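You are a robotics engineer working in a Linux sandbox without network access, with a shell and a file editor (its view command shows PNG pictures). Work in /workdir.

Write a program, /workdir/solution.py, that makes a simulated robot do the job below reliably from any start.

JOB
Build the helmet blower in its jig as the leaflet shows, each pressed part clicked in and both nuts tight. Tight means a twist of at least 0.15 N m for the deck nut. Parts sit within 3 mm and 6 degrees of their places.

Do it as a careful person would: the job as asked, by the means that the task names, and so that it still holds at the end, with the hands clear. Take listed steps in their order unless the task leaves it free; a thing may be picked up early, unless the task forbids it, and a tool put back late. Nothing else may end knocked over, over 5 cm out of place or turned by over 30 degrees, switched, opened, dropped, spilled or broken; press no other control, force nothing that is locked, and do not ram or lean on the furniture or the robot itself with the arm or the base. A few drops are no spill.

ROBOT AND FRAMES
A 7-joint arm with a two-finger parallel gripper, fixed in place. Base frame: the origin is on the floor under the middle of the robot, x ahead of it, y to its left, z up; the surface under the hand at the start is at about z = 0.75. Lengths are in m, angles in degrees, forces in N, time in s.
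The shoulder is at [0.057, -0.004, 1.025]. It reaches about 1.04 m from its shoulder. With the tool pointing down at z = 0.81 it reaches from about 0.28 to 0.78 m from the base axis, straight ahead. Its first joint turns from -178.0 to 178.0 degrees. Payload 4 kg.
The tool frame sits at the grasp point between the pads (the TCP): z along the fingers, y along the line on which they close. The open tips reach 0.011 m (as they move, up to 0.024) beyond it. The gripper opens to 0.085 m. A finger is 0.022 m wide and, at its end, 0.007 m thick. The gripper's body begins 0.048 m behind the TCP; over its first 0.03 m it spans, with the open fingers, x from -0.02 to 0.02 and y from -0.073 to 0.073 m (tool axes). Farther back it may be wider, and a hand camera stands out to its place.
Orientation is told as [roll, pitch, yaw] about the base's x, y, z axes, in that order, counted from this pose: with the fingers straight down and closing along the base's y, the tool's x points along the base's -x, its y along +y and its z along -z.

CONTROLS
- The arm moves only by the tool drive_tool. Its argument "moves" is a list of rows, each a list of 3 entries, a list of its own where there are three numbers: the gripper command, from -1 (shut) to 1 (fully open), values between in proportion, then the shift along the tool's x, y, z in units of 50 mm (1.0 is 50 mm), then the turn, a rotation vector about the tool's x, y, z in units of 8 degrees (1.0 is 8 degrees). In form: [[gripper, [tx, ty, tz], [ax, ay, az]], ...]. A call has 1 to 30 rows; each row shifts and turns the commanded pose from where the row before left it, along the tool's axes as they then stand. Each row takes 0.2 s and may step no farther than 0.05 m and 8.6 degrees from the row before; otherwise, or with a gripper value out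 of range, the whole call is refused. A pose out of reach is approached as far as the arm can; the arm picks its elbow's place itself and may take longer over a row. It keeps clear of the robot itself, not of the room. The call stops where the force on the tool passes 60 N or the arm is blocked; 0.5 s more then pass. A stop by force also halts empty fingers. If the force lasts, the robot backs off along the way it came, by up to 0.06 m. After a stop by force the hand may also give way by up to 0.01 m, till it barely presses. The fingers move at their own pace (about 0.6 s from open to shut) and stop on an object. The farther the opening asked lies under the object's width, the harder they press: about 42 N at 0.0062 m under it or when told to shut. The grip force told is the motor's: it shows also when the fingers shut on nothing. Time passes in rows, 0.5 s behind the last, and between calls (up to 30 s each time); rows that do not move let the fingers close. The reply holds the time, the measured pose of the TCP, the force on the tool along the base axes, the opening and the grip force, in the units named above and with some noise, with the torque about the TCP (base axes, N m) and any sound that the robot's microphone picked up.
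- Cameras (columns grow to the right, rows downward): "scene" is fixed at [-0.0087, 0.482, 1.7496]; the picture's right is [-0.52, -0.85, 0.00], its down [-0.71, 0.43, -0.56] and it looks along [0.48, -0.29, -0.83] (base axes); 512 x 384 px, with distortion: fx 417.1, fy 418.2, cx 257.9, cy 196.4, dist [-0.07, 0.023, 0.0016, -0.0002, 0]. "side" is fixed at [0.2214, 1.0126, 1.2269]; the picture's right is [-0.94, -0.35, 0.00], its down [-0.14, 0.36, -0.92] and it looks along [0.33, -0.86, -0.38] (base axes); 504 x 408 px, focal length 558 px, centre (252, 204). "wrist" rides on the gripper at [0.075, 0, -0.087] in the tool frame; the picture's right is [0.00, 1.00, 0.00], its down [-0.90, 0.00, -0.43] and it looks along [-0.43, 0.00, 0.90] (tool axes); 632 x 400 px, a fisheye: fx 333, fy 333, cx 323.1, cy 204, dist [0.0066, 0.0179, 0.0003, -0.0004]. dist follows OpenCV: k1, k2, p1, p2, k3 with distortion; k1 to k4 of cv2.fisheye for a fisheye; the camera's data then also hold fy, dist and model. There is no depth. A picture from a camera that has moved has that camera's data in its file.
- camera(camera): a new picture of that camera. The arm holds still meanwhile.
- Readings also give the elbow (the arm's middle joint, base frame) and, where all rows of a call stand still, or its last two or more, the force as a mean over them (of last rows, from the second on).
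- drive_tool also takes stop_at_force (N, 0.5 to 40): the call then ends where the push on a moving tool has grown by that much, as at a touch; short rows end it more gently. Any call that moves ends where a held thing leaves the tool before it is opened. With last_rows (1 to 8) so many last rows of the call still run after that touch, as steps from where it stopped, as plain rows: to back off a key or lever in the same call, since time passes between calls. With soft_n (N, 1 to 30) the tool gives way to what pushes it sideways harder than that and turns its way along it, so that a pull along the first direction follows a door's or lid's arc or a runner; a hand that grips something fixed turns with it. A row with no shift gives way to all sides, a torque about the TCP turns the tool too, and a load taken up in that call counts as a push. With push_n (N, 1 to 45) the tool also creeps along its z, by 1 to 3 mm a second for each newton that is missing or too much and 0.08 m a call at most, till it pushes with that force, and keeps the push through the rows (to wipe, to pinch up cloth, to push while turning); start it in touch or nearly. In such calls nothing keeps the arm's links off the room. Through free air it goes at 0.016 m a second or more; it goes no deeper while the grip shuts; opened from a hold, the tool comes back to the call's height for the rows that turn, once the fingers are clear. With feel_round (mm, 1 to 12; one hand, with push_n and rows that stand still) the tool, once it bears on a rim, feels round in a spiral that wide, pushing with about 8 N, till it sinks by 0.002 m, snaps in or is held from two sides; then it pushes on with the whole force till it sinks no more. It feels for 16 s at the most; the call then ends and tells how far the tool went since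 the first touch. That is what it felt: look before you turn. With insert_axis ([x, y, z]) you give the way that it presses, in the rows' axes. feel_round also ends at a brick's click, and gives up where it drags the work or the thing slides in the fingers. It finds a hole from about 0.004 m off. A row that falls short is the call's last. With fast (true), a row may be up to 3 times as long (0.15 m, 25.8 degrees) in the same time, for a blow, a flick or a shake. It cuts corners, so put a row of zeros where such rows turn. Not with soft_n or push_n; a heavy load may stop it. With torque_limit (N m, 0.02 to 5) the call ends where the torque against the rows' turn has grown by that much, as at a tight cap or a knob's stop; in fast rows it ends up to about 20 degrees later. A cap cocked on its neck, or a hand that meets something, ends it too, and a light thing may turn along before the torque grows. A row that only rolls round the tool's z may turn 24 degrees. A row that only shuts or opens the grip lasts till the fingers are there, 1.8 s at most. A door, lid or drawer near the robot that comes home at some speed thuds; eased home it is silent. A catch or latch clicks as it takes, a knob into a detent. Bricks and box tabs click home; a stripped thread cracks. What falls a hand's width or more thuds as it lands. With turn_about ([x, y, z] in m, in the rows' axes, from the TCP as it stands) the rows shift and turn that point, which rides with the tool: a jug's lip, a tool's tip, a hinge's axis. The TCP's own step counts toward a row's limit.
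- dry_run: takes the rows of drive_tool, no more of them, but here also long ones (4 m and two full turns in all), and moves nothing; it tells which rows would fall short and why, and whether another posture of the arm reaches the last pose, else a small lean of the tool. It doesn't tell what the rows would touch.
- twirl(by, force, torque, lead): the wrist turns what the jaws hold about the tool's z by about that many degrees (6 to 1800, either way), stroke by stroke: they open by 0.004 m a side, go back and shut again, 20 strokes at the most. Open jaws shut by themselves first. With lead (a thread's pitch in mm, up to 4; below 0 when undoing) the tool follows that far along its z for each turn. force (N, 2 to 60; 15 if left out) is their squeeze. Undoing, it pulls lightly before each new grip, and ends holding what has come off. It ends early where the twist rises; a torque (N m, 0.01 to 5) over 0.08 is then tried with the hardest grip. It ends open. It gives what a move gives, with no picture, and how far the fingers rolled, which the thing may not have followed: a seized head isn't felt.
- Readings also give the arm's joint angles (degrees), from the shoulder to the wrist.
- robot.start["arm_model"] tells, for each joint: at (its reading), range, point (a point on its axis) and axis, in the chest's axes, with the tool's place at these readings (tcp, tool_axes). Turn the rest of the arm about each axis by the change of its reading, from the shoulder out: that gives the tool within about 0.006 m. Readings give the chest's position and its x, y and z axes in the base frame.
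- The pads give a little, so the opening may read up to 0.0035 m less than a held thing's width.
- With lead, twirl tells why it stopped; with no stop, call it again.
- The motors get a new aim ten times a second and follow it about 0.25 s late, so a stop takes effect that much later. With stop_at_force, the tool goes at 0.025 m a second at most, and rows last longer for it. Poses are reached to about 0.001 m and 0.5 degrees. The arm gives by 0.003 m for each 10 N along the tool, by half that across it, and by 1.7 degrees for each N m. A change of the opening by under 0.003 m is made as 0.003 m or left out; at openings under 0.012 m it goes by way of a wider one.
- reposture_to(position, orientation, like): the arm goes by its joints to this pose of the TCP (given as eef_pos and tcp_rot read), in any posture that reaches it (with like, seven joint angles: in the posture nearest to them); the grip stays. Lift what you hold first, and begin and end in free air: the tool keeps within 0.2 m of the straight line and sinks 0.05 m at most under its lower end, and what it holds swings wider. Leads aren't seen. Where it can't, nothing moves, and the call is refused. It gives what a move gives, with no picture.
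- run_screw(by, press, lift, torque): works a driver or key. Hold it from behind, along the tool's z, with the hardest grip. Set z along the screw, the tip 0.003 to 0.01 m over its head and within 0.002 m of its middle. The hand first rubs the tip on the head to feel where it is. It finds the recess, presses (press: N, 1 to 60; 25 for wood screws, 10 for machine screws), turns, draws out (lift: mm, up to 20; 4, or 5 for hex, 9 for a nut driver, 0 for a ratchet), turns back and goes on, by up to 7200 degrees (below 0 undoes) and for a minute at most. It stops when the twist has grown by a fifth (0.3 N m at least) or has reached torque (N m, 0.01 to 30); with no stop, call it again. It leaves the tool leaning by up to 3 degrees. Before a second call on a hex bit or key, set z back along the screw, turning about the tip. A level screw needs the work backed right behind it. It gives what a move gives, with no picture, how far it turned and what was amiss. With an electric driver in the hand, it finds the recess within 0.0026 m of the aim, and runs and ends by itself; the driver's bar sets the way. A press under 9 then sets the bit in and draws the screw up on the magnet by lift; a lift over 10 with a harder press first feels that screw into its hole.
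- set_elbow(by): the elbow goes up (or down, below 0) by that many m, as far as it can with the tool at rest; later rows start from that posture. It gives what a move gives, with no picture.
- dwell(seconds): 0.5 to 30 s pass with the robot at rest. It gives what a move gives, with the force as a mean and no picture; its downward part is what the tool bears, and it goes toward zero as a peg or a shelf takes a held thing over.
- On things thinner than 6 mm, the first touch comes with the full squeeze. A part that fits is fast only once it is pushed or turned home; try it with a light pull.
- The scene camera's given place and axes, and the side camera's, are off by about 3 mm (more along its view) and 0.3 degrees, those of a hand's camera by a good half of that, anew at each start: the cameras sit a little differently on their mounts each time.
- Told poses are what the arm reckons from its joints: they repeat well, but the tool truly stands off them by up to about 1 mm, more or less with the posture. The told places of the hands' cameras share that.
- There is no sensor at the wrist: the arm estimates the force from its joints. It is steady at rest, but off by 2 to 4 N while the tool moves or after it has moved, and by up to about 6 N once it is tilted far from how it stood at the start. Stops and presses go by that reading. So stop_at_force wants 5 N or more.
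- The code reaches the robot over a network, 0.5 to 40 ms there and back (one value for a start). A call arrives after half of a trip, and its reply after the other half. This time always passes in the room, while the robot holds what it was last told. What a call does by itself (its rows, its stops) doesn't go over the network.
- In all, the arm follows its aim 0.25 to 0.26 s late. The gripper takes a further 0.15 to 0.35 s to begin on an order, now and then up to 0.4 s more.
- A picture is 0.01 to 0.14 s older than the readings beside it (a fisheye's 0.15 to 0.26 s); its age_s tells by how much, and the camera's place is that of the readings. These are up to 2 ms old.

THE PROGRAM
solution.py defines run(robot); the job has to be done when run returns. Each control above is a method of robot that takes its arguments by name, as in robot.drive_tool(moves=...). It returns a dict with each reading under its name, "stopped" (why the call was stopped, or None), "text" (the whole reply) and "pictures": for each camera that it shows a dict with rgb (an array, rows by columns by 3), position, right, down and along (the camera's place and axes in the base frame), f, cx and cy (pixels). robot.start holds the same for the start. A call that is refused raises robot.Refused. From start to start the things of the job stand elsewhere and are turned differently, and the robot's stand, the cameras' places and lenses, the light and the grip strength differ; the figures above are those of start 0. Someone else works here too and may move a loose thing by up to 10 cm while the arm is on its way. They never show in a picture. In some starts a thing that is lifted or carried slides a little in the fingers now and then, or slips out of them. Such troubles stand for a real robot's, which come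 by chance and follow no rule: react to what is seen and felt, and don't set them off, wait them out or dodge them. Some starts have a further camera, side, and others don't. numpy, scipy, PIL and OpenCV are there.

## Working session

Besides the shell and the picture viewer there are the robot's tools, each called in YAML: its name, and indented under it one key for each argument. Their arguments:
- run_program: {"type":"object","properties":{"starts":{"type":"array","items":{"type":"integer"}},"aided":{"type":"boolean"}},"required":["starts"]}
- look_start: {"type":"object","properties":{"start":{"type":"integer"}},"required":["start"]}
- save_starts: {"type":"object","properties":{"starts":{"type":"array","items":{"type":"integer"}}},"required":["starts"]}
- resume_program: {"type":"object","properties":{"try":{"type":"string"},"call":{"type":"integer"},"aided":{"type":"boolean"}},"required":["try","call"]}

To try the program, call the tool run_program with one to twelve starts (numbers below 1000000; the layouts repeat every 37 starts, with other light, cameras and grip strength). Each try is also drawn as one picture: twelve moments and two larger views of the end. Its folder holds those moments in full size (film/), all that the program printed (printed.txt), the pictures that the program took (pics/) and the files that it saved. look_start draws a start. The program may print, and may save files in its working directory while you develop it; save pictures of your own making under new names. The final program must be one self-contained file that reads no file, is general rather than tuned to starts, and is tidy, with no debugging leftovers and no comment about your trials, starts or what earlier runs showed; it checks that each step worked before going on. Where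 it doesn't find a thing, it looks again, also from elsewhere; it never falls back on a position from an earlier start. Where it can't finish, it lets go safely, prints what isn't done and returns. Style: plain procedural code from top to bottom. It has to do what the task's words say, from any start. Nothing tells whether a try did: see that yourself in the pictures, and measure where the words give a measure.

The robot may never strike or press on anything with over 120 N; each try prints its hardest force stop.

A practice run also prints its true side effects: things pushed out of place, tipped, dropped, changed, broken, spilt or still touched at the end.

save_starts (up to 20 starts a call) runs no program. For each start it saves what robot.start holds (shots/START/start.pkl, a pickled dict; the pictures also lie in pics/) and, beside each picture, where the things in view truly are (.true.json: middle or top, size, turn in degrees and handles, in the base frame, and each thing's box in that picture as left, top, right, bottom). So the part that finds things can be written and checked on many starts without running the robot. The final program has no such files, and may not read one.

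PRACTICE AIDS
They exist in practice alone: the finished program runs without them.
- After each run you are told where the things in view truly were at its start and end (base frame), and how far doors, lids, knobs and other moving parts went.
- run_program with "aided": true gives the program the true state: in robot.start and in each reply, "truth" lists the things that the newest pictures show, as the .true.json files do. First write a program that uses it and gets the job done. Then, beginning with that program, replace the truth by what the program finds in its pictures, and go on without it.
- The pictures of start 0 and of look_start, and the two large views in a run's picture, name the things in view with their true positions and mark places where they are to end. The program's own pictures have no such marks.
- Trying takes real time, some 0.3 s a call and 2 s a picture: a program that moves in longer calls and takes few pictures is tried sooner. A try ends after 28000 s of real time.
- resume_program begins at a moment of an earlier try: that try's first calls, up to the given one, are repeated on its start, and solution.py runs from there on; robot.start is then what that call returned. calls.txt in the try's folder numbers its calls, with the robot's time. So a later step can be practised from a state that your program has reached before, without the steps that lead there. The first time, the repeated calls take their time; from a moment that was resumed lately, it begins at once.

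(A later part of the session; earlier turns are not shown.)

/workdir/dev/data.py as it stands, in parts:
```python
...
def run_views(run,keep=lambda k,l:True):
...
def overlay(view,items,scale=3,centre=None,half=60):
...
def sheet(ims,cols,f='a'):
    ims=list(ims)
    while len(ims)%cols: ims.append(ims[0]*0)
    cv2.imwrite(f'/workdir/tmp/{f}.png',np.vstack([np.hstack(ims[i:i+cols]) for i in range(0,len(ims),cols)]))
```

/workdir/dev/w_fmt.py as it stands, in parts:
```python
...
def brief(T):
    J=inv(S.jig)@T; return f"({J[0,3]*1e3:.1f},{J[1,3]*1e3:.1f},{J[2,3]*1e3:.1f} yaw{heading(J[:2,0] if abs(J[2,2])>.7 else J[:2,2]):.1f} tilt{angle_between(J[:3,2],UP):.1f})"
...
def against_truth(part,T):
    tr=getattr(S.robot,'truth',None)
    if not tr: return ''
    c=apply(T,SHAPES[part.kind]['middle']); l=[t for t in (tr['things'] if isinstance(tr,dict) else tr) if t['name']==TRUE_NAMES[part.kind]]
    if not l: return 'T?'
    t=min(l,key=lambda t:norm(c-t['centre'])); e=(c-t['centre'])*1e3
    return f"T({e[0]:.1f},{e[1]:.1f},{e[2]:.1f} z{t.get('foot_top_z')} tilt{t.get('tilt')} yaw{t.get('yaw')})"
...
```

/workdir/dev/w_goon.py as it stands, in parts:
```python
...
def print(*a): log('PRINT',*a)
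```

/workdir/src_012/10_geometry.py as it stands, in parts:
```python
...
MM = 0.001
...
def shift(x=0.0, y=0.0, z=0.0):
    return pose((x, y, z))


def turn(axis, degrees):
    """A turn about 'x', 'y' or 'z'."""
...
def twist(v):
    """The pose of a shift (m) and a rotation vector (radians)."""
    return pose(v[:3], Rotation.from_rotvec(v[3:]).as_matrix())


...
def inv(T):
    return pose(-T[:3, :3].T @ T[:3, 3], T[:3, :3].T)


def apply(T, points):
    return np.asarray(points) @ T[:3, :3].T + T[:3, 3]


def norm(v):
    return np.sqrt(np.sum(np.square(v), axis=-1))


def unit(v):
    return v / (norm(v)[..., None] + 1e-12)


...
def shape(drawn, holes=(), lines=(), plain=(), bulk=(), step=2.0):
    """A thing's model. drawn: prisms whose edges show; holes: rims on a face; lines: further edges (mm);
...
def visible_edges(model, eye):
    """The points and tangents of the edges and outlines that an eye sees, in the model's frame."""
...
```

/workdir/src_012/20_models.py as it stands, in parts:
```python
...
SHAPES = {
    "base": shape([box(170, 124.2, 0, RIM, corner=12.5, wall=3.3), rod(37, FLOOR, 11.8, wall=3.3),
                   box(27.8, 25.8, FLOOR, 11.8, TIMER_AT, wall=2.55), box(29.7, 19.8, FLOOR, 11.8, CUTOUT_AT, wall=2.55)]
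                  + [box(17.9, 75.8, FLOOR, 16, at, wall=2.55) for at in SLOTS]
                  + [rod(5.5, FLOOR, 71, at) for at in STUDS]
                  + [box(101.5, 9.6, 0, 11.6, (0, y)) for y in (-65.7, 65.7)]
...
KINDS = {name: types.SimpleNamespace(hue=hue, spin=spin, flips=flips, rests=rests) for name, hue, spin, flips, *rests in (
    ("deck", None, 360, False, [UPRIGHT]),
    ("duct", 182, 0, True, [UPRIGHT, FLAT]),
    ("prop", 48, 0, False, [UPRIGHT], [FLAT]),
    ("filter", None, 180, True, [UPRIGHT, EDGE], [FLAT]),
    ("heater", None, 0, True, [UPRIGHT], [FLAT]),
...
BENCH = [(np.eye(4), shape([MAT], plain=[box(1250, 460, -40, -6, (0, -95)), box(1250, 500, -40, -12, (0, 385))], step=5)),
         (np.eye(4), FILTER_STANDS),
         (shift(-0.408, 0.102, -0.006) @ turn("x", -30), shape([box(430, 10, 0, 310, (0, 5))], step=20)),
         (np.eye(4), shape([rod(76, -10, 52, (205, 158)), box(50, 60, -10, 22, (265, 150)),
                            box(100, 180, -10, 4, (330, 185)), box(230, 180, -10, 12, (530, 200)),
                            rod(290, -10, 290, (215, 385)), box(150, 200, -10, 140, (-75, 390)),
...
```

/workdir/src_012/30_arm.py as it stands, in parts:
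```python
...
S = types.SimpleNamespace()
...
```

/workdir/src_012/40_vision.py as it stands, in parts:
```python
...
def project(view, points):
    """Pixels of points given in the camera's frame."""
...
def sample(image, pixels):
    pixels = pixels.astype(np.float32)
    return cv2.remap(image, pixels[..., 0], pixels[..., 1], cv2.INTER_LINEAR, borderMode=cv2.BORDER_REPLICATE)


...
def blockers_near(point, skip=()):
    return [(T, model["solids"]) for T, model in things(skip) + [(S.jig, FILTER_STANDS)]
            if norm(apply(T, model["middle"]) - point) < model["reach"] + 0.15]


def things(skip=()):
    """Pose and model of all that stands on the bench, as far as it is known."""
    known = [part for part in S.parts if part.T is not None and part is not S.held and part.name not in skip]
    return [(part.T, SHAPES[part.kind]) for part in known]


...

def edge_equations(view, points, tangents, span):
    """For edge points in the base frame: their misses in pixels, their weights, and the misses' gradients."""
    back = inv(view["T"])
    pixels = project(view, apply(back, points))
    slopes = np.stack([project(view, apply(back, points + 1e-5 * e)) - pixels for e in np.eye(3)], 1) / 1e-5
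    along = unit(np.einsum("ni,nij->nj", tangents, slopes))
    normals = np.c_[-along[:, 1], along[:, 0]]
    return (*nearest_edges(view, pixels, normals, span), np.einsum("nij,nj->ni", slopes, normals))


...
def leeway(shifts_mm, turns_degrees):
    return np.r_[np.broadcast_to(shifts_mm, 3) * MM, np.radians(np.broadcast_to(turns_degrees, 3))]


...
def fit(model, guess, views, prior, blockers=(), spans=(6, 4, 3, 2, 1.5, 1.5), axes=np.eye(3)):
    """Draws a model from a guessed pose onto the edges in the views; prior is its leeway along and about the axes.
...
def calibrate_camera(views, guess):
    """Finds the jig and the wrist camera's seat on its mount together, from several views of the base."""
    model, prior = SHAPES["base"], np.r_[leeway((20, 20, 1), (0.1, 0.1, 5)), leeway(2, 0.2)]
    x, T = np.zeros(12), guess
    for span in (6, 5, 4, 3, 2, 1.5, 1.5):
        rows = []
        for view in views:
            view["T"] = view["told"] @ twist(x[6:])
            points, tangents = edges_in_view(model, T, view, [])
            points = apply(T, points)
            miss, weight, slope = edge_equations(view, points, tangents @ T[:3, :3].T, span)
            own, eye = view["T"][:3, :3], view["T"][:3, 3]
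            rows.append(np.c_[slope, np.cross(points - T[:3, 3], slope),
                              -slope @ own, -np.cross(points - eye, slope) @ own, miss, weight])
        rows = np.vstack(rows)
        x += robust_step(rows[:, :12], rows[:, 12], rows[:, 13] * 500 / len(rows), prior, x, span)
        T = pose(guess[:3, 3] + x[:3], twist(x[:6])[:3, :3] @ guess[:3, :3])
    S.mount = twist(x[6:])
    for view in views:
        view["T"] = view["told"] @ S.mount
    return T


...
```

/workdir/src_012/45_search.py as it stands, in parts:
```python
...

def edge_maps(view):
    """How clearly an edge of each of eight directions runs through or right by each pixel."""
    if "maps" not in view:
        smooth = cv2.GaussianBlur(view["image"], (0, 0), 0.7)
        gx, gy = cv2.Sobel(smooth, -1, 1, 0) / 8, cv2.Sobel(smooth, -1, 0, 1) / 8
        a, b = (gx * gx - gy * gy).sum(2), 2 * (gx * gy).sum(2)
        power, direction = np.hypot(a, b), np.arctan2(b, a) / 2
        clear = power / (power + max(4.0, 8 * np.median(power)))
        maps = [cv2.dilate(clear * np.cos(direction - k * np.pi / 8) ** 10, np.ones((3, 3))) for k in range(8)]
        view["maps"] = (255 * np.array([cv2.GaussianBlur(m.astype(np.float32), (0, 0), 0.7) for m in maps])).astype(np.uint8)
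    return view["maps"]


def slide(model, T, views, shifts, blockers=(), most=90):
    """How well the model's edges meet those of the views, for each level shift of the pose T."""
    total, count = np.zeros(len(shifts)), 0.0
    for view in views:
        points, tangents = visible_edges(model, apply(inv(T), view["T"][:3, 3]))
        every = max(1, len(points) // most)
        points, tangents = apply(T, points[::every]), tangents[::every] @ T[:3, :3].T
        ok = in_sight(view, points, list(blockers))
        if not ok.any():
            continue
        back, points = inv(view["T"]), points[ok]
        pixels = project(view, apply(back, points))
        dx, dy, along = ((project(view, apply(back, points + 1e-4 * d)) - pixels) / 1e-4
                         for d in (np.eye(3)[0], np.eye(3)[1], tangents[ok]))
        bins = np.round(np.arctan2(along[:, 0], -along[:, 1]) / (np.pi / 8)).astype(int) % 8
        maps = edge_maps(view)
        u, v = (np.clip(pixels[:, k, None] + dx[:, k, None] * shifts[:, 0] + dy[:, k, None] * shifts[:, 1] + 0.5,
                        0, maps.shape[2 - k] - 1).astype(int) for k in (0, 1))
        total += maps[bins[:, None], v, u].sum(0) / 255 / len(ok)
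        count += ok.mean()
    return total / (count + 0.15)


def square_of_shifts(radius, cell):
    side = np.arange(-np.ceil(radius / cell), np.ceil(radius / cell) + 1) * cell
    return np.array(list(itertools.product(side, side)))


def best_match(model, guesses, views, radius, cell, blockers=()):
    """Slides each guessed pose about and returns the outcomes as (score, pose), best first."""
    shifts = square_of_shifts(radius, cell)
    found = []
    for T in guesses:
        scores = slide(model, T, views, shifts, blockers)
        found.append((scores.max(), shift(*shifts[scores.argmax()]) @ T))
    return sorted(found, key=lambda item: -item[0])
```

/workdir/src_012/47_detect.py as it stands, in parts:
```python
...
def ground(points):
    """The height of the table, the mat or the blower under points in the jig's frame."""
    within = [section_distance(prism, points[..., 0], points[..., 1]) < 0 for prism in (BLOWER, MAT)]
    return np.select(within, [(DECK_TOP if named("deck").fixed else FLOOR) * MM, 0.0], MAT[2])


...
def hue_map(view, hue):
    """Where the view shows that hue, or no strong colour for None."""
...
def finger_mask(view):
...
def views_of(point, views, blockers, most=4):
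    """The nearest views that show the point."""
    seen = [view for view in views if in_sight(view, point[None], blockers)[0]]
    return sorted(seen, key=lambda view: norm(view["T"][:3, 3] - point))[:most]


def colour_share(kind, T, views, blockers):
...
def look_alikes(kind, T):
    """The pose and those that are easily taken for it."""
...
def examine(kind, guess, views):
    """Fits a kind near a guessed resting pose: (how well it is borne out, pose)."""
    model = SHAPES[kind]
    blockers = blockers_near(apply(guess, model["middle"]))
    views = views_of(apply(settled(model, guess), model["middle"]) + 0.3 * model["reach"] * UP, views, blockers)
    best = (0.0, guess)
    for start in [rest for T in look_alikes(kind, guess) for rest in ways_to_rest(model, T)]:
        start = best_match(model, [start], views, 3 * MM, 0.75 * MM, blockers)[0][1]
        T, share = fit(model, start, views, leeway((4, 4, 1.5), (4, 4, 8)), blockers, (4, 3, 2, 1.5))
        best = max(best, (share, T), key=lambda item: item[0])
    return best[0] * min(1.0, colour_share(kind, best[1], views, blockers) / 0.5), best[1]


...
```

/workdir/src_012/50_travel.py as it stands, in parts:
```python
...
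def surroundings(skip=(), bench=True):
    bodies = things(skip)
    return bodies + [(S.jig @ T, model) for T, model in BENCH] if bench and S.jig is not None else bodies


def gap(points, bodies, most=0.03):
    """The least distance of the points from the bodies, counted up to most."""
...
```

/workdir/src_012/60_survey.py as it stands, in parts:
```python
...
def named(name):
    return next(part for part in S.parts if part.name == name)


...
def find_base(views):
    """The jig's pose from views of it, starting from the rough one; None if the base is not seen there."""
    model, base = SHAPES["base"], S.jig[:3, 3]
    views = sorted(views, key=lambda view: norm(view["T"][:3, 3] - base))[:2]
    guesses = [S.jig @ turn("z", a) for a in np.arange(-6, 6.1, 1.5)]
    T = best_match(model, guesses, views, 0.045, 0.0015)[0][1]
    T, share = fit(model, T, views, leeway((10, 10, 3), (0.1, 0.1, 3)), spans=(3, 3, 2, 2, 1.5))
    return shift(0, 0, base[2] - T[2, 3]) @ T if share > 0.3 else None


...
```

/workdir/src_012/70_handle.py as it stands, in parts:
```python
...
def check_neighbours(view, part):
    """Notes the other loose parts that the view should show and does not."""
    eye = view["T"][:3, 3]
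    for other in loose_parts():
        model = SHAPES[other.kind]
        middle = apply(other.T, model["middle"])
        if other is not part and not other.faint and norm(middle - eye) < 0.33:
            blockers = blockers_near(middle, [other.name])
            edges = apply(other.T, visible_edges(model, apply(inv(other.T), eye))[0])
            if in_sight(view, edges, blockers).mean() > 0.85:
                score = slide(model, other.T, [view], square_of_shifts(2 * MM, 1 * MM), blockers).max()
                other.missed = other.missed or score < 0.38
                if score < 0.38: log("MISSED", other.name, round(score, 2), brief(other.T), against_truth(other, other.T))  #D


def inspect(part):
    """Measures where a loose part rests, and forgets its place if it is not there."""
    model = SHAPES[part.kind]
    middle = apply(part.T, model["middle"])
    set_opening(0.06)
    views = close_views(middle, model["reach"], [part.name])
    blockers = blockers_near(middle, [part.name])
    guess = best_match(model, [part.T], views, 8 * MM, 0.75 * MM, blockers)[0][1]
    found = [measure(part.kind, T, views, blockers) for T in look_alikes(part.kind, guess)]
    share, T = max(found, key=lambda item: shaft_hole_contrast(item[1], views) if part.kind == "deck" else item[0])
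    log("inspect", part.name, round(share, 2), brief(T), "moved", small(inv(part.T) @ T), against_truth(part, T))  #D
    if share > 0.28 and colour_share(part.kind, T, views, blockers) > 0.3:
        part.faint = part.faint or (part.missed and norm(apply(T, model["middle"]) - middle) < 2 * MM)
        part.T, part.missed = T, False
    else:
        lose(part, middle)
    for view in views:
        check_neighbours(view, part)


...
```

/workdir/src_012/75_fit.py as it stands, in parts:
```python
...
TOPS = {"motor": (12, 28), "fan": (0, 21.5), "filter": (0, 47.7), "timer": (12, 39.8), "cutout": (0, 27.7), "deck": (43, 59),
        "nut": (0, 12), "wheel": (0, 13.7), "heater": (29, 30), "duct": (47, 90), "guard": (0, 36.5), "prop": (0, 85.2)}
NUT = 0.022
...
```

View /workdir/tmp/a.png

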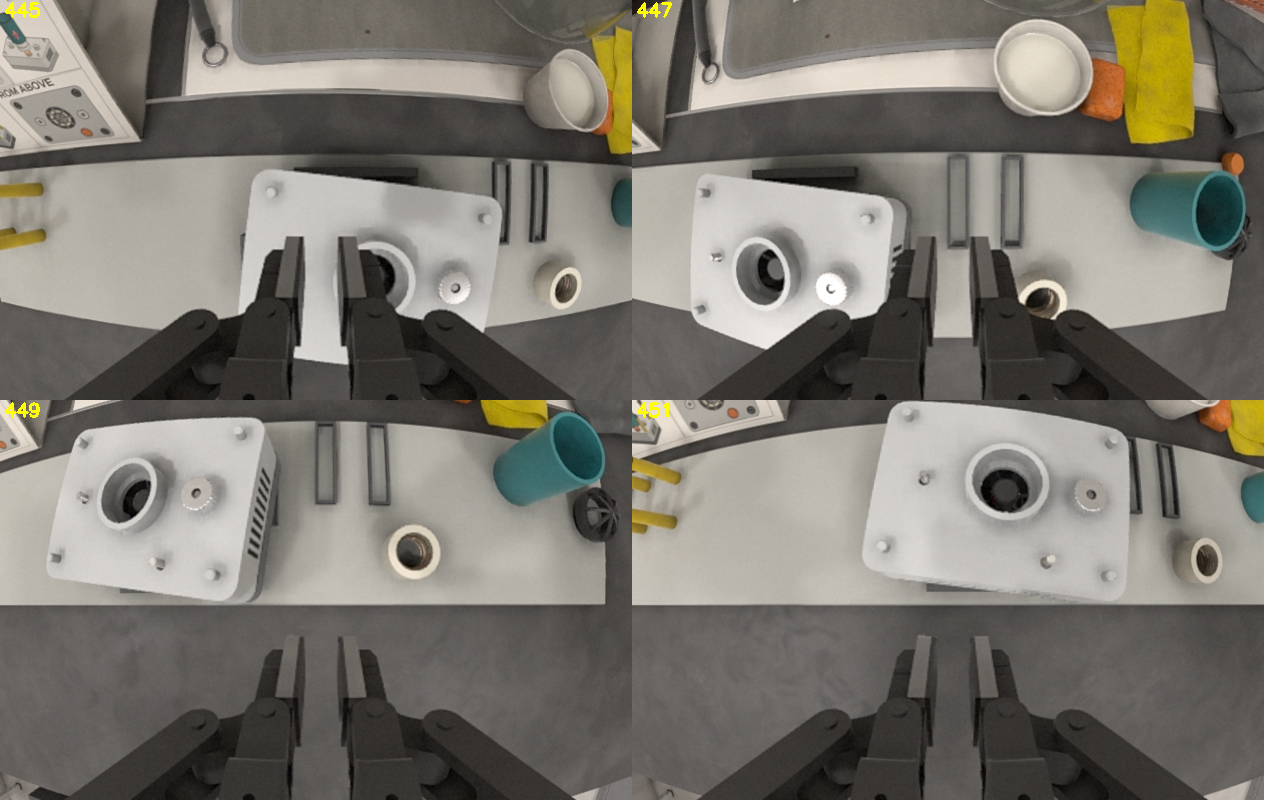

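```bash
cd /workdir && python3 - <<'E'
import re
p='src/45_search.py'; s=open(p).read()
s=s.replace('''def edge_maps(view):
    """How clearly an edge of each of eight directions runs through or right by each pixel."""
    if "maps" not in view:
        smooth = cv2.GaussianBlur(view["image"], (0, 0), 0.7)
        gx, gy = cv2.Sobel(smooth, -1, 1, 0) / 8, cv2.Sobel(smooth, -1, 0, 1) / 8
        a, b = (gx * gx - gy * gy).sum(2), 2 * (gx * gy).sum(2)
        power, direction = np.hypot(a, b), np.arctan2(b, a) / 2
        clear = power / (power + max(4.0, 8 * np.median(power)))
''','''def gradients(view):
    """How clearly an edge runs through each pixel (0 to 1), and the direction of its normal."""
    smooth = cv2.GaussianBlur(view["image"], (0, 0), 0.7)
    gx, gy = cv2.Sobel(smooth, -1, 1, 0) / 8, cv2.Sobel(smooth, -1, 0, 1) / 8
    a, b = (gx * gx - gy * gy).sum(2), 2 * (gx * gy).sum(2)
    power = np.hypot(a, b)
    return power / (power + max(4.0, 8 * np.median(power))), np.arctan2(b, a) / 2


def direction_bins(along):
    return np.round(np.arctan2(along[:, 0], -along[:, 1]) / (np.pi / 8)).astype(int) % 8


def edge_maps(view):
    """How clearly an edge of each of eight directions runs through or right by each pixel."""
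    if "maps" not in view:
        clear, direction = gradients(view)
''')
s=s.replace('''for each level shift of the pose T''','''for each shift of the pose T''')
s=s.replace('''        back, points = inv(view["T"]), points[ok]
        pixels = project(view, apply(back, points))
        dx, dy, along = ((project(view, apply(back, points + 1e-4 * d)) - pixels) / 1e-4
                         for d in (np.eye(3)[0], np.eye(3)[1], tangents[ok]))
        bins = np.round(np.arctan2(along[:, 0], -along[:, 1]) / (np.pi / 8)).astype(int) % 8
        maps = edge_maps(view)
        u, v = (np.clip(pixels[:, k, None] + dx[:, k, None] * shifts[:, 0] + dy[:, k, None] * shifts[:, 1] + 0.5,
                        0, maps.shape[2 - k] - 1).astype(int) for k in (0, 1))
        total += maps[bins[:, None], v, u].sum(0) / 255 / len(ok)
''','''        pixels, slopes, along = pixel_slopes(view, points[ok], tangents[ok])
        maps = edge_maps(view)
        u, v = (np.clip(pixels[:, k, None] + slopes[..., k] @ shifts.T + 0.5, 0, maps.shape[2 - k] - 1).astype(int)
                for k in (0, 1))
        total += maps[direction_bins(along)[:, None], v, u].sum(0) / 255 / len(ok)
''')
s=s.replace('''def square_of_shifts(radius, cell):
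    side = np.arange(-np.ceil(radius / cell), np.ceil(radius / cell) + 1) * cell
    return np.array(list(itertools.product(side, side)))


def best_match(model, guesses, views, radius, cell, blockers=()):
    """Slides each guessed pose about and returns the outcomes as (score, pose), best first."""
    shifts = square_of_shifts(radius, cell)
    found = []
    for T in guesses:
        scores = slide(model, T, views, shifts, blockers)
''','''def grid(radius, cell, height=0.0):
    """Shifts up to that far level and up to that far up and down."""
    level, upright = (np.arange(-np.ceil(far / cell), np.ceil(far / cell) + 1) * cell for far in (radius, height))
    return np.array(list(itertools.product(level, level, upright)))


def best_match(model, guesses, views, shifts, blockers=(), most=90):
    """Slides each guessed pose about and returns the outcomes as (score, pose), best first."""
    found = []
    for T in guesses:
        scores = slide(model, T, views, shifts, blockers, most)
''')
open(p,'w').write(s)
p='src/40_vision.py'; s=open(p).read()
s=s.replace('''def edge_equations(view, points, tangents, span):
    """For edge points in the base frame: their misses in pixels, their weights, and the misses' gradients."""
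    back = inv(view["T"])
    pixels = project(view, apply(back, points))
    slopes = np.stack([project(view, apply(back, points + 1e-5 * e)) - pixels for e in np.eye(3)], 1) / 1e-5
    along = unit(np.einsum("ni,nij->nj", tangents, slopes))
''','''def pixel_slopes(view, points, tangents):
    """For edge points in the base frame: their pixels, how these move with the points, and the edges' ways there."""
    pixels = project(view, apply(inv(view["T"]), points[:, None] + 1e-5 * np.eye(4, 3, -1)))
    slopes = (pixels[:, 1:] - pixels[:, :1]) / 1e-5
    return pixels[:, 0], slopes, unit(np.einsum("ni,nij->nj", tangents, slopes))


def edge_equations(view, points, tangents, span):
    """For edge points in the base frame: their misses in pixels, their weights, and the misses' gradients."""
    pixels, slopes, along = pixel_slopes(view, points, tangents)
''')
s=s.replace("leeway((20, 20, 1), (0.1, 0.1, 5))","leeway((20, 20, 0.3), (0.1, 0.1, 5))")
open(p,'w').write(s)
for p,a,b in (('src/47_detect.py','views, 3 * MM, 0.75 * MM, blockers','views, grid(3 * MM, 0.75 * MM), blockers'),
 ('src/60_survey.py','views, 0.045, 0.0015)','views, grid(0.045, 0.0015))'),
 ('src/70_handle.py','square_of_shifts(2 * MM, 1 * MM)','grid(2 * MM, 1 * MM)'),
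 ('src/70_handle.py','views, 8 * MM, 0.75 * MM, blockers','views, grid(8 * MM, 0.75 * MM), blockers'),
 ('src/75_fit.py','"guard": (0, 36.5)','"guard": (0, 34.5)')):
    s=open(p).read(); assert a in s,(p,a); open(p,'w').write(s.replace(a,b))
E
grep -n "best_match\|square_of" src/*.py
cat > src/48_fallen.py <<'E'


# ---------------------------------------------------------------- finding a fallen part in any attitude

def strange_edges(view):
    """For each of eight directions, the pixels on clear edges that no known thing accounts for."""
    clear, direction = gradients(view)
    pixels = np.dstack(np.meshgrid(np.arange(clear.shape[1]), np.arange(clear.shape[0])))
    across = np.dstack([np.cos(direction), np.sin(direction)])
    crest = (clear > 0.5) & (clear >= np.maximum(sample(clear, pixels + across), sample(clear, pixels - across)))
    known = np.zeros((8,) + clear.shape, np.uint8)
    for T, model in things() + [(S.jig @ T, model) for T, model in BENCH[:2]]:
        points, tangents = visible_edges(model, apply(inv(T), view["T"][:3, 3]))
        points, tangents = apply(T, points), tangents @ T[:3, :3].T
        ends = [project(view, apply(inv(view["T"]), points + side * model["step"] * tangents)) for side in (-0.5, 0.5)]
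        bins = direction_bins(ends[1] - ends[0])
        for k in range(8):
            cv2.polylines(known[k], np.round(np.stack(ends, 1)[(bins - k + 1) % 8 < 3]).astype(np.int32), False, 1, 4)
    bins = np.round(direction / (np.pi / 8)).astype(int) % 8
    crest &= (np.take_along_axis(known, bins[None], 0)[0] == 0) & (finger_mask(view) > 0)
    return np.array([crest & ((bins - k + 1) % 8 < 3) for k in range(8)])


def odd_spots(kind, views, around, radius, number):
    """The spots round a place at which all the views show most strange edges, in the kind's colour; best first."""
    reach, hue = SHAPES[kind]["reach"], KINDS[kind].hue
    spots = np.r_[around[:2], S.jig[2, 3] + 0.064] + grid(radius, 0.005, 0.064)
    local = apply(inv(S.jig), spots)
    spots = spots[(local[:, 1] < 0.2) & (local[:, 2] > ground(local))]
    total, count = np.zeros(len(spots)), np.zeros(len(spots))
    for view in views:
        size = 0.45 * view["f"] * reach / norm(view["T"][:3, 3] - spots.mean(0))
        busy = cv2.GaussianBlur(view["strange"].any(0).astype(np.float32), (0, 0), size)
        if hue is not None:
            busy = busy * np.sqrt(cv2.GaussianBlur(hue_map(view, hue), (0, 0), size))
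        u, v = np.clip(project(view, apply(inv(view["T"]), spots)), 0, np.array(busy.shape[::-1]) - 1).astype(int).T
        seen = finger_mask(view)[v, u]
        total, count = total + seen * np.sqrt(busy[v, u]), count + seen
    score, bodies, out = total / (count + 1), things(), []
    while len(out) < number and score.max() > 0:
        spot = spots[score.argmax()]
        if gap(spot[None], bodies) > 0:
            out.append(spot)
            score[norm((spots - spot) * [1, 1, 0.5]) < reach] = 0
        score[norm(spots - spot) < 0.001] = 0
    return out


def attitudes(kind):
    """Turns of a kind, about 18 degrees apart, that cover all its looks."""
    traits = KINDS[kind]
    for tilt in range(0, 37 if kind == "deck" else 91 if traits.flips else 181, 18):
        for side in np.linspace(0, 360, max(1, round(20 * np.sin(np.radians(tilt)))), endpoint=False):
            for spin in np.arange(0, traits.spin or 1, 18):
                yield turn("z", side) @ turn("y", tilt) @ turn("z", spin)


def lenient(view, spot, slack):
    """The view with only its strange edges, as broad as things at that spot that miss them by the slack."""
    width = 1.5 + view["f"] * slack / norm(view["T"][:3, 3] - spot)
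    far = np.array([cv2.distanceTransform((~edges).astype(np.uint8), cv2.DIST_L2, 3) for edges in view["strange"]])
    return {**view, "hand": [], "maps": (255 * np.exp(-(far / width) ** 2)).astype(np.uint8)}


def match_any_attitude(kind, spot, views):
    """Searches from coarse to fine for the kind's pose near a spot: (how well it is borne out, pose)."""
    model, blockers = SHAPES[kind], blockers_near(spot)
    views, middle = views_of(spot, views, blockers), shift(*model["middle"])
    guesses = [shift(*spot) @ R @ inv(middle) for R in attitudes(kind)]
    for apart, steps, keep in ((18, 4, 12), (9, 2, 6), (4.5, 2, 6)):
        cell = model["reach"] * np.radians(apart) / 2
        ranked = best_match(model, guesses, [lenient(view, spot, 0.7 * cell) for view in views],
                            grid(steps * cell, cell, steps * cell), most=36)
        best = []
        for _, T in ranked:
            if len(best) < keep and all(norm(T[:3, :3] - other[:3, :3]).max() > np.radians(1.2 * apart) for other in best):
                best.append(T)
        guesses = [T @ middle @ twist(np.r_[0, 0, 0, np.radians(apart / 2) * v]) @ inv(middle)
                   for T in best for v in grid(1, 1, 1 if KINDS[kind].spin else 0)]
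    found, strict = [], [lenient(view, spot, 0.0) for view in views]
    for T in [alike for T in best for alike in look_alikes(kind, T)]:
        T, share = fit(model, T, views, leeway(4, 8), blockers, (4, 3, 2, 1.5))
        news = slide(model, T, strict, np.zeros((1, 3)), blockers)[0]
        depth = gap(apply(T, model["skin"]), surroundings())
        trace(kind, T, share, news, depth)  #D
        if -0.004 < depth < 0.006:
            found.append(((share + news) / 2 * min(1.0, colour_share(kind, T, views, blockers) / 0.5), T))
    return max(found, key=lambda item: item[0], default=(0.0, None))


def find_fallen(kind, views, around, radius):
    """The best (share, pose) of a kind that rests in any attitude on or against anything round a place."""
    for view in views:
        view["strange"] = strange_edges(view)
    best = (0.0, None)
    for spot in odd_spots(kind, views, around, radius, 6):
        if best[0] < 0.55:
            best = max(best, match_any_attitude(kind, spot, views), key=lambda item: item[0])
    return best
E
cat >> dev/w_fmt.py <<'E'
def trace(*a): pass
E
cat > dev/t8.py <<'E'
# t8.py run part call0 call1 [show] : general finder offline
exec(open('/workdir/dev/core.py').read())
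run,name,c0,c1=sys.argv[1],sys.argv[2],int(sys.argv[3]),int(sys.argv[4])
V=run_views(run,lambda k,l:c0<=l['call']<=c1); l=V[0]['look']
S.parts=[types.SimpleNamespace(**p) for p in l['parts']]; part=named(name); 
around=part.last_seen if part.T is None else part.T[:3,3]; part.T=None
S.robot.truth=V[-1]['look']['truth']
def trace(kind,T,share,news,depth): print('    ',brief(T),round(share,2),round(news,2),round(depth*1e3,1),against_truth(part,T))
_m=match_any_attitude
def match_any_attitude(kind,spot,views):
    t=time.time(); print('spot',(apply(inv(S.jig),spot)*1e3).round()); r=_m(kind,spot,views); print('  ',round(r[0],2),round(time.time()-t,1),'s'); return r
t=time.time(); share,T=find_fallen(part.kind,V,around,0.15); print(share,T is not None and brief(T),time.time()-t)
ims=[]
for v in V[:4]:
    im=overlay(v,[(T,SHAPES[part.kind])] if T is not None else [],1); im[v['strange'].any(0)]=(0,0,255); ims.append(im)
sheet(ims,2)
E
timeout 280 python3 dev/t8.py 012_start51 motor 58 64
```

```text
src/45_search.py:52:def best_match(model, guesses, views, shifts, blockers=(), most=90):
src/47_detect.py:184:        start = best_match(model, [start], views, grid(3 * MM, 0.75 * MM), blockers)[0][1]
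src/60_survey.py:40:    T = best_match(model, guesses, views, grid(0.045, 0.0015))[0][1]
src/70_handle.py:80:    guess = best_match(model, [part.T], views, grid(8 * MM, 0.75 * MM), blockers)[0][1]
spot [-123.   -2.   24.]
     (-128.4,-18.3,9.1 yaw93.1 tilt91.9) 0.29 0.34 -14.9 T(25.2,196.1,-28.7 z[0.772, 0.814] tilt0 yaw-94.0)
     (-129.7,11.0,7.7 yaw-90.7 tilt89.5) 0.27 0.31 -15.1 T(13.1,196.6,-29.2 z[0.772, 0.814] tilt0 yaw-94.0)
     (-130.4,12.3,6.0 yaw-88.0 tilt84.1) 0.35 0.32 -15.0 T(14.5,196.4,-29.0 z[0.772, 0.814] tilt0 yaw-94.0)
     (-128.8,-16.0,8.7 yaw95.1 tilt96.5) 0.33 0.32 -14.8 T(27.4,197.2,-30.8 z[0.772, 0.814] tilt0 yaw-94.0)
     (-136.2,12.5,-1.5 yaw-70.6 tilt63.6) 0.31 0.32 -14.5 T(17.8,196.6,-29.4 z[0.772, 0.814] tilt0 yaw-94.0)
     (-127.9,-11.2,9.8 yaw111.2 tilt115.4) 0.29 0.32 -14.2 T(29.1,201.2,-36.3 z[0.772, 0.814] tilt0 yaw-94.0)
     (-137.2,9.9,-3.0 yaw-66.1 tilt59.0) 0.34 0.32 -14.3 T(16.4,196.6,-29.5 z[0.772, 0.814] tilt0 yaw-94.0)
     (-127.5,-11.9,10.2 yaw114.7 tilt118.6) 0.33 0.34 -14.2 T(27.5,201.7,-36.9 z[0.772, 0.814] tilt0 yaw-94.0)
     (-130.4,12.3,6.2 yaw-88.0 tilt84.4) 0.36 0.31 -15.1 T(14.5,196.4,-28.9 z[0.772, 0.814] tilt0 yaw-94.0)
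     (-128.8,-15.9,8.8 yaw94.4 tilt95.8) 0.31 0.31 -14.8 T(27.5,197.0,-30.5 z[0.772, 0.814] tilt0 yaw-94.0)
     (-136.1,-15.9,-2.0 yaw77.2 tilt69.6) 0.37 0.28 -14.9 T(25.9,198.3,-31.9 z[0.772, 0.814] tilt0 yaw-94.0)
     (-130.0,9.6,7.6 yaw-102.8 tilt109.0) 0.3 0.28 -14.8 T(13.4,201.0,-36.3 z[0.772, 0.814] tilt0 yaw-94.0)
   0.0 1.6 s
spot [-103.   -6.   54.]
     (-113.8,-19.0,27.9 yaw81.7 tilt75.9) 0.29 0.29 -1.0 T(23.6,177.5,-4.2 z[0.772, 0.814] tilt0 yaw-94.0)
     (-107.8,7.6,34.7 yaw-103.0 tilt101.3) 0.3 0.27 -1.0 T(10.4,179.0,-6.5 z[0.772, 0.814] tilt0 yaw-94.0)
     (-106.5,17.7,36.7 yaw-102.8 tilt102.1) 0.33 0.28 0.5 T(20.5,177.6,-4.8 z[0.772, 0.814] tilt0 yaw-94.0)
     (-112.6,-8.7,31.1 yaw81.6 tilt77.6) 0.32 0.31 0.2 T(34.0,176.1,-1.6 z[0.772, 0.814] tilt0 yaw-94.0)
     (-109.3,-15.8,32.6 yaw97.2 tilt93.5) 0.3 0.3 0.1 T(27.3,178.5,-5.8 z[0.772, 0.814] tilt0 yaw-94.0)
     (-110.8,11.6,34.1 yaw-87.2 tilt86.7) 0.28 0.26 1.9 T(13.5,176.5,-1.8 z[0.772, 0.814] tilt0 yaw-94.0)
     (-111.7,15.9,30.6 yaw-94.3 tilt92.4) 0.28 0.3 -1.1 T(17.9,179.9,-7.4 z[0.772, 0.814] tilt0 yaw-94.0)
     (-111.1,-11.4,31.1 yaw89.0 tilt85.5) 0.27 0.27 1.5 T(31.9,177.3,-4.4 z[0.772, 0.814] tilt0 yaw-94.0)
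     (-111.5,-18.2,31.5 yaw91.0 tilt88.4) 0.29 0.29 0.8 T(25.2,178.4,-5.0 z[0.772, 0.814] tilt0 yaw-94.0)
     (-111.0,8.9,32.6 yaw-90.3 tilt87.4) 0.28 0.27 1.5 T(10.8,177.8,-3.6 z[0.772, 0.814] tilt0 yaw-94.0)
     (-108.7,-17.6,33.3 yaw89.7 tilt86.0) 0.31 0.27 3.9 T(25.7,175.2,-2.4 z[0.772, 0.814] tilt0 yaw-94.0)
     (-108.6,9.3,32.9 yaw-99.3 tilt93.2) 0.29 0.29 -0.3 T(11.5,178.6,-5.4 z[0.772, 0.814] tilt0 yaw-94.0)
   0.32 1.8 s
spot [-68.  -1.  94.]
     (-66.0,-6.3,95.7 yaw0.2 tilt141.2) 0.27 0.17 10.9 T(11.6,144.9,42.4 z[0.772, 0.814] tilt0 yaw-94.0)
     (-65.8,-4.8,98.0 yaw30.5 tilt141.2) 0.25 0.17 12.3 T(10.9,143.7,44.7 z[0.772, 0.814] tilt0 yaw-94.0)
     (-66.1,-6.8,95.2 yaw31.8 tilt142.5) 0.24 0.18 10.6 T(14.0,145.4,41.6 z[0.772, 0.814] tilt0 yaw-94.0)
     (-102.0,-18.2,73.7 yaw13.0 tilt79.3) 0.24 0.18 13.0 T(8.7,148.8,40.4 z[0.772, 0.814] tilt0 yaw-94.0)
     (-75.4,-12.0,78.6 yaw-166.7 tilt100.2) 0.24 0.16 20.3 T(5.8,162.0,37.8 z[0.772, 0.814] tilt0 yaw-94.0)
     (-48.4,7.6,83.6 yaw-179.0 tilt90.9) 0.24 0.17 1.2 T(29.5,135.6,46.2 z[0.772, 0.814] tilt0 yaw-94.0)
     (-76.4,7.1,83.2 yaw0.8 tilt89.1) 0.26 0.16 1.2 T(29.5,122.1,46.4 z[0.772, 0.814] tilt0 yaw-94.0)
     (-73.1,-15.1,54.4 yaw90.5 tilt8.4) 0.26 0.16 7.6 T(10.2,140.2,37.8 z[0.772, 0.814] tilt0 yaw-94.0)
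   0.21 3.1 s
spot [-108.   19.   39.]
     (-133.4,16.1,-0.3 yaw30.1 tilt15.8) 0.38 0.3 -15.3 T(37.0,194.6,-17.4 z[0.772, 0.814] tilt0 yaw-94.0)
     (-132.0,12.9,1.7 yaw30.3 tilt13.6) 0.35 0.35 -14.5 T(36.7,193.7,-15.2 z[0.772, 0.814] tilt0 yaw-94.0)
     (-131.6,8.5,-2.9 yaw30.7 tilt15.8) 0.33 0.3 -15.0 T(35.2,194.1,-20.1 z[0.772, 0.814] tilt0 yaw-94.0)
     (-112.6,-18.3,29.9 yaw93.0 tilt90.5) 0.3 0.29 -1.2 T(25.1,180.2,-7.4 z[0.772, 0.814] tilt0 yaw-94.0)
     (-112.9,9.4,30.1 yaw-91.5 tilt89.2) 0.27 0.29 -1.0 T(11.4,180.1,-6.8 z[0.772, 0.814] tilt0 yaw-94.0)
     (-112.4,-15.8,30.1 yaw93.3 tilt92.7) 0.3 0.3 -1.3 T(27.6,180.2,-8.0 z[0.772, 0.814] tilt0 yaw-94.0)
     (-113.8,11.7,27.6 yaw-86.1 tilt83.9) 0.26 0.26 -1.0 T(13.8,179.1,-7.4 z[0.772, 0.814] tilt0 yaw-94.0)
     (-134.0,16.0,-0.6 yaw30.2 tilt16.5) 0.38 0.3 -15.5 T(37.0,194.8,-17.9 z[0.772, 0.814] tilt0 yaw-94.0)
   0.3 1.9 s
spot [-110.  149.   49.]
     (-119.4,119.4,62.1 yaw89.8 tilt73.6) 0.38 0.37 30.0 T(162.0,184.7,30.8 z[0.772, 0.814] tilt0 yaw-94.0)
     (-119.3,146.3,70.0 yaw-90.2 tilt106.4) 0.33 0.37 30.0 T(149.1,184.9,27.0 z[0.772, 0.814] tilt0 yaw-94.0)
     (-119.7,119.3,60.2 yaw97.8 tilt77.8) 0.33 0.34 30.0 T(162.1,187.8,27.5 z[0.772, 0.814] tilt0 yaw-94.0)
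     (-123.6,146.2,66.2 yaw-81.3 tilt102.6) 0.28 0.3 30.0 T(148.9,186.0,24.5 z[0.772, 0.814] tilt0 yaw-94.0)
     (-105.1,129.0,80.7 yaw163.3 tilt133.2) 0.26 0.35 30.0 T(156.0,185.0,29.4 z[0.772, 0.814] tilt0 yaw-94.0)
     (-122.9,148.6,53.6 yaw103.7 tilt106.9) 0.27 0.34 30.0 T(190.6,192.7,10.5 z[0.772, 0.814] tilt0 yaw-94.0)
     (-129.4,175.2,44.6 yaw-76.7 tilt73.1) 0.24 0.28 30.0 T(178.7,190.1,13.5 z[0.772, 0.814] tilt0 yaw-94.0)
     (-117.7,117.5,64.3 yaw93.4 tilt79.5) 0.33 0.35 30.0 T(160.6,184.2,31.0 z[0.772, 0.814] tilt0 yaw-94.0)
     (-119.6,145.3,69.5 yaw-83.6 tilt100.1) 0.28 0.3 30.0 T(147.7,182.8,28.7 z[0.772, 0.814] tilt0 yaw-94.0)
     (-120.5,117.9,62.0 yaw87.6 tilt79.0) 0.35 0.36 30.0 T(161.0,185.0,28.9 z[0.772, 0.814] tilt0 yaw-94.0)
     (-119.1,145.1,68.4 yaw-92.1 tilt100.8) 0.33 0.33 30.0 T(147.4,185.3,27.4 z[0.772, 0.814] tilt0 yaw-94.0)
   0.0 1.1 s
spot [-118.  -26.   29.]
     (-132.4,-15.1,1.0 yaw30.3 tilt14.2) 0.36 0.35 -15.2 T(9.7,194.5,-16.0 z[0.772, 0.814] tilt0 yaw-94.0)
     (-130.5,-28.2,5.7 yaw86.8 tilt81.6) 0.34 0.39 -15.0 T(15.1,196.0,-28.4 z[0.772, 0.814] tilt0 yaw-94.0)
     (-128.3,-0.6,9.3 yaw-95.3 tilt97.5) 0.27 0.35 -15.0 T(1.7,197.0,-30.5 z[0.772, 0.814] tilt0 yaw-94.0)
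     (-130.3,-28.8,6.2 yaw88.1 tilt84.1) 0.3 0.34 -15.0 T(14.7,196.3,-28.8 z[0.772, 0.814] tilt0 yaw-94.0)
     (-129.2,-1.5,8.1 yaw-92.6 tilt92.5) 0.3 0.29 -15.0 T(0.6,196.9,-30.0 z[0.772, 0.814] tilt0 yaw-94.0)
     (-134.0,-12.9,-0.9 yaw-29.5 tilt15.3) 0.36 0.34 -15.9 T(9.6,195.3,-18.1 z[0.772, 0.814] tilt0 yaw-94.0)
     (-135.5,10.9,-0.6 yaw-71.9 tilt65.4) 0.35 0.31 -14.9 T(15.8,196.3,-29.1 z[0.772, 0.814] tilt0 yaw-94.0)
     (-127.8,-12.7,10.1 yaw107.5 tilt111.7) 0.28 0.31 -14.5 T(28.5,200.1,-34.7 z[0.772, 0.814] tilt0 yaw-94.0)
     (-112.1,5.9,30.4 yaw-130.2 tilt128.8) 0.27 0.28 -11.5 T(16.3,189.2,-19.7 z[0.772, 0.814] tilt0 yaw-94.0)
   0.0 1.4 s
0.3152471857199106 (-112.6,-8.7,31.1 yaw81.6 tilt77.6) 11.5216703414917
```

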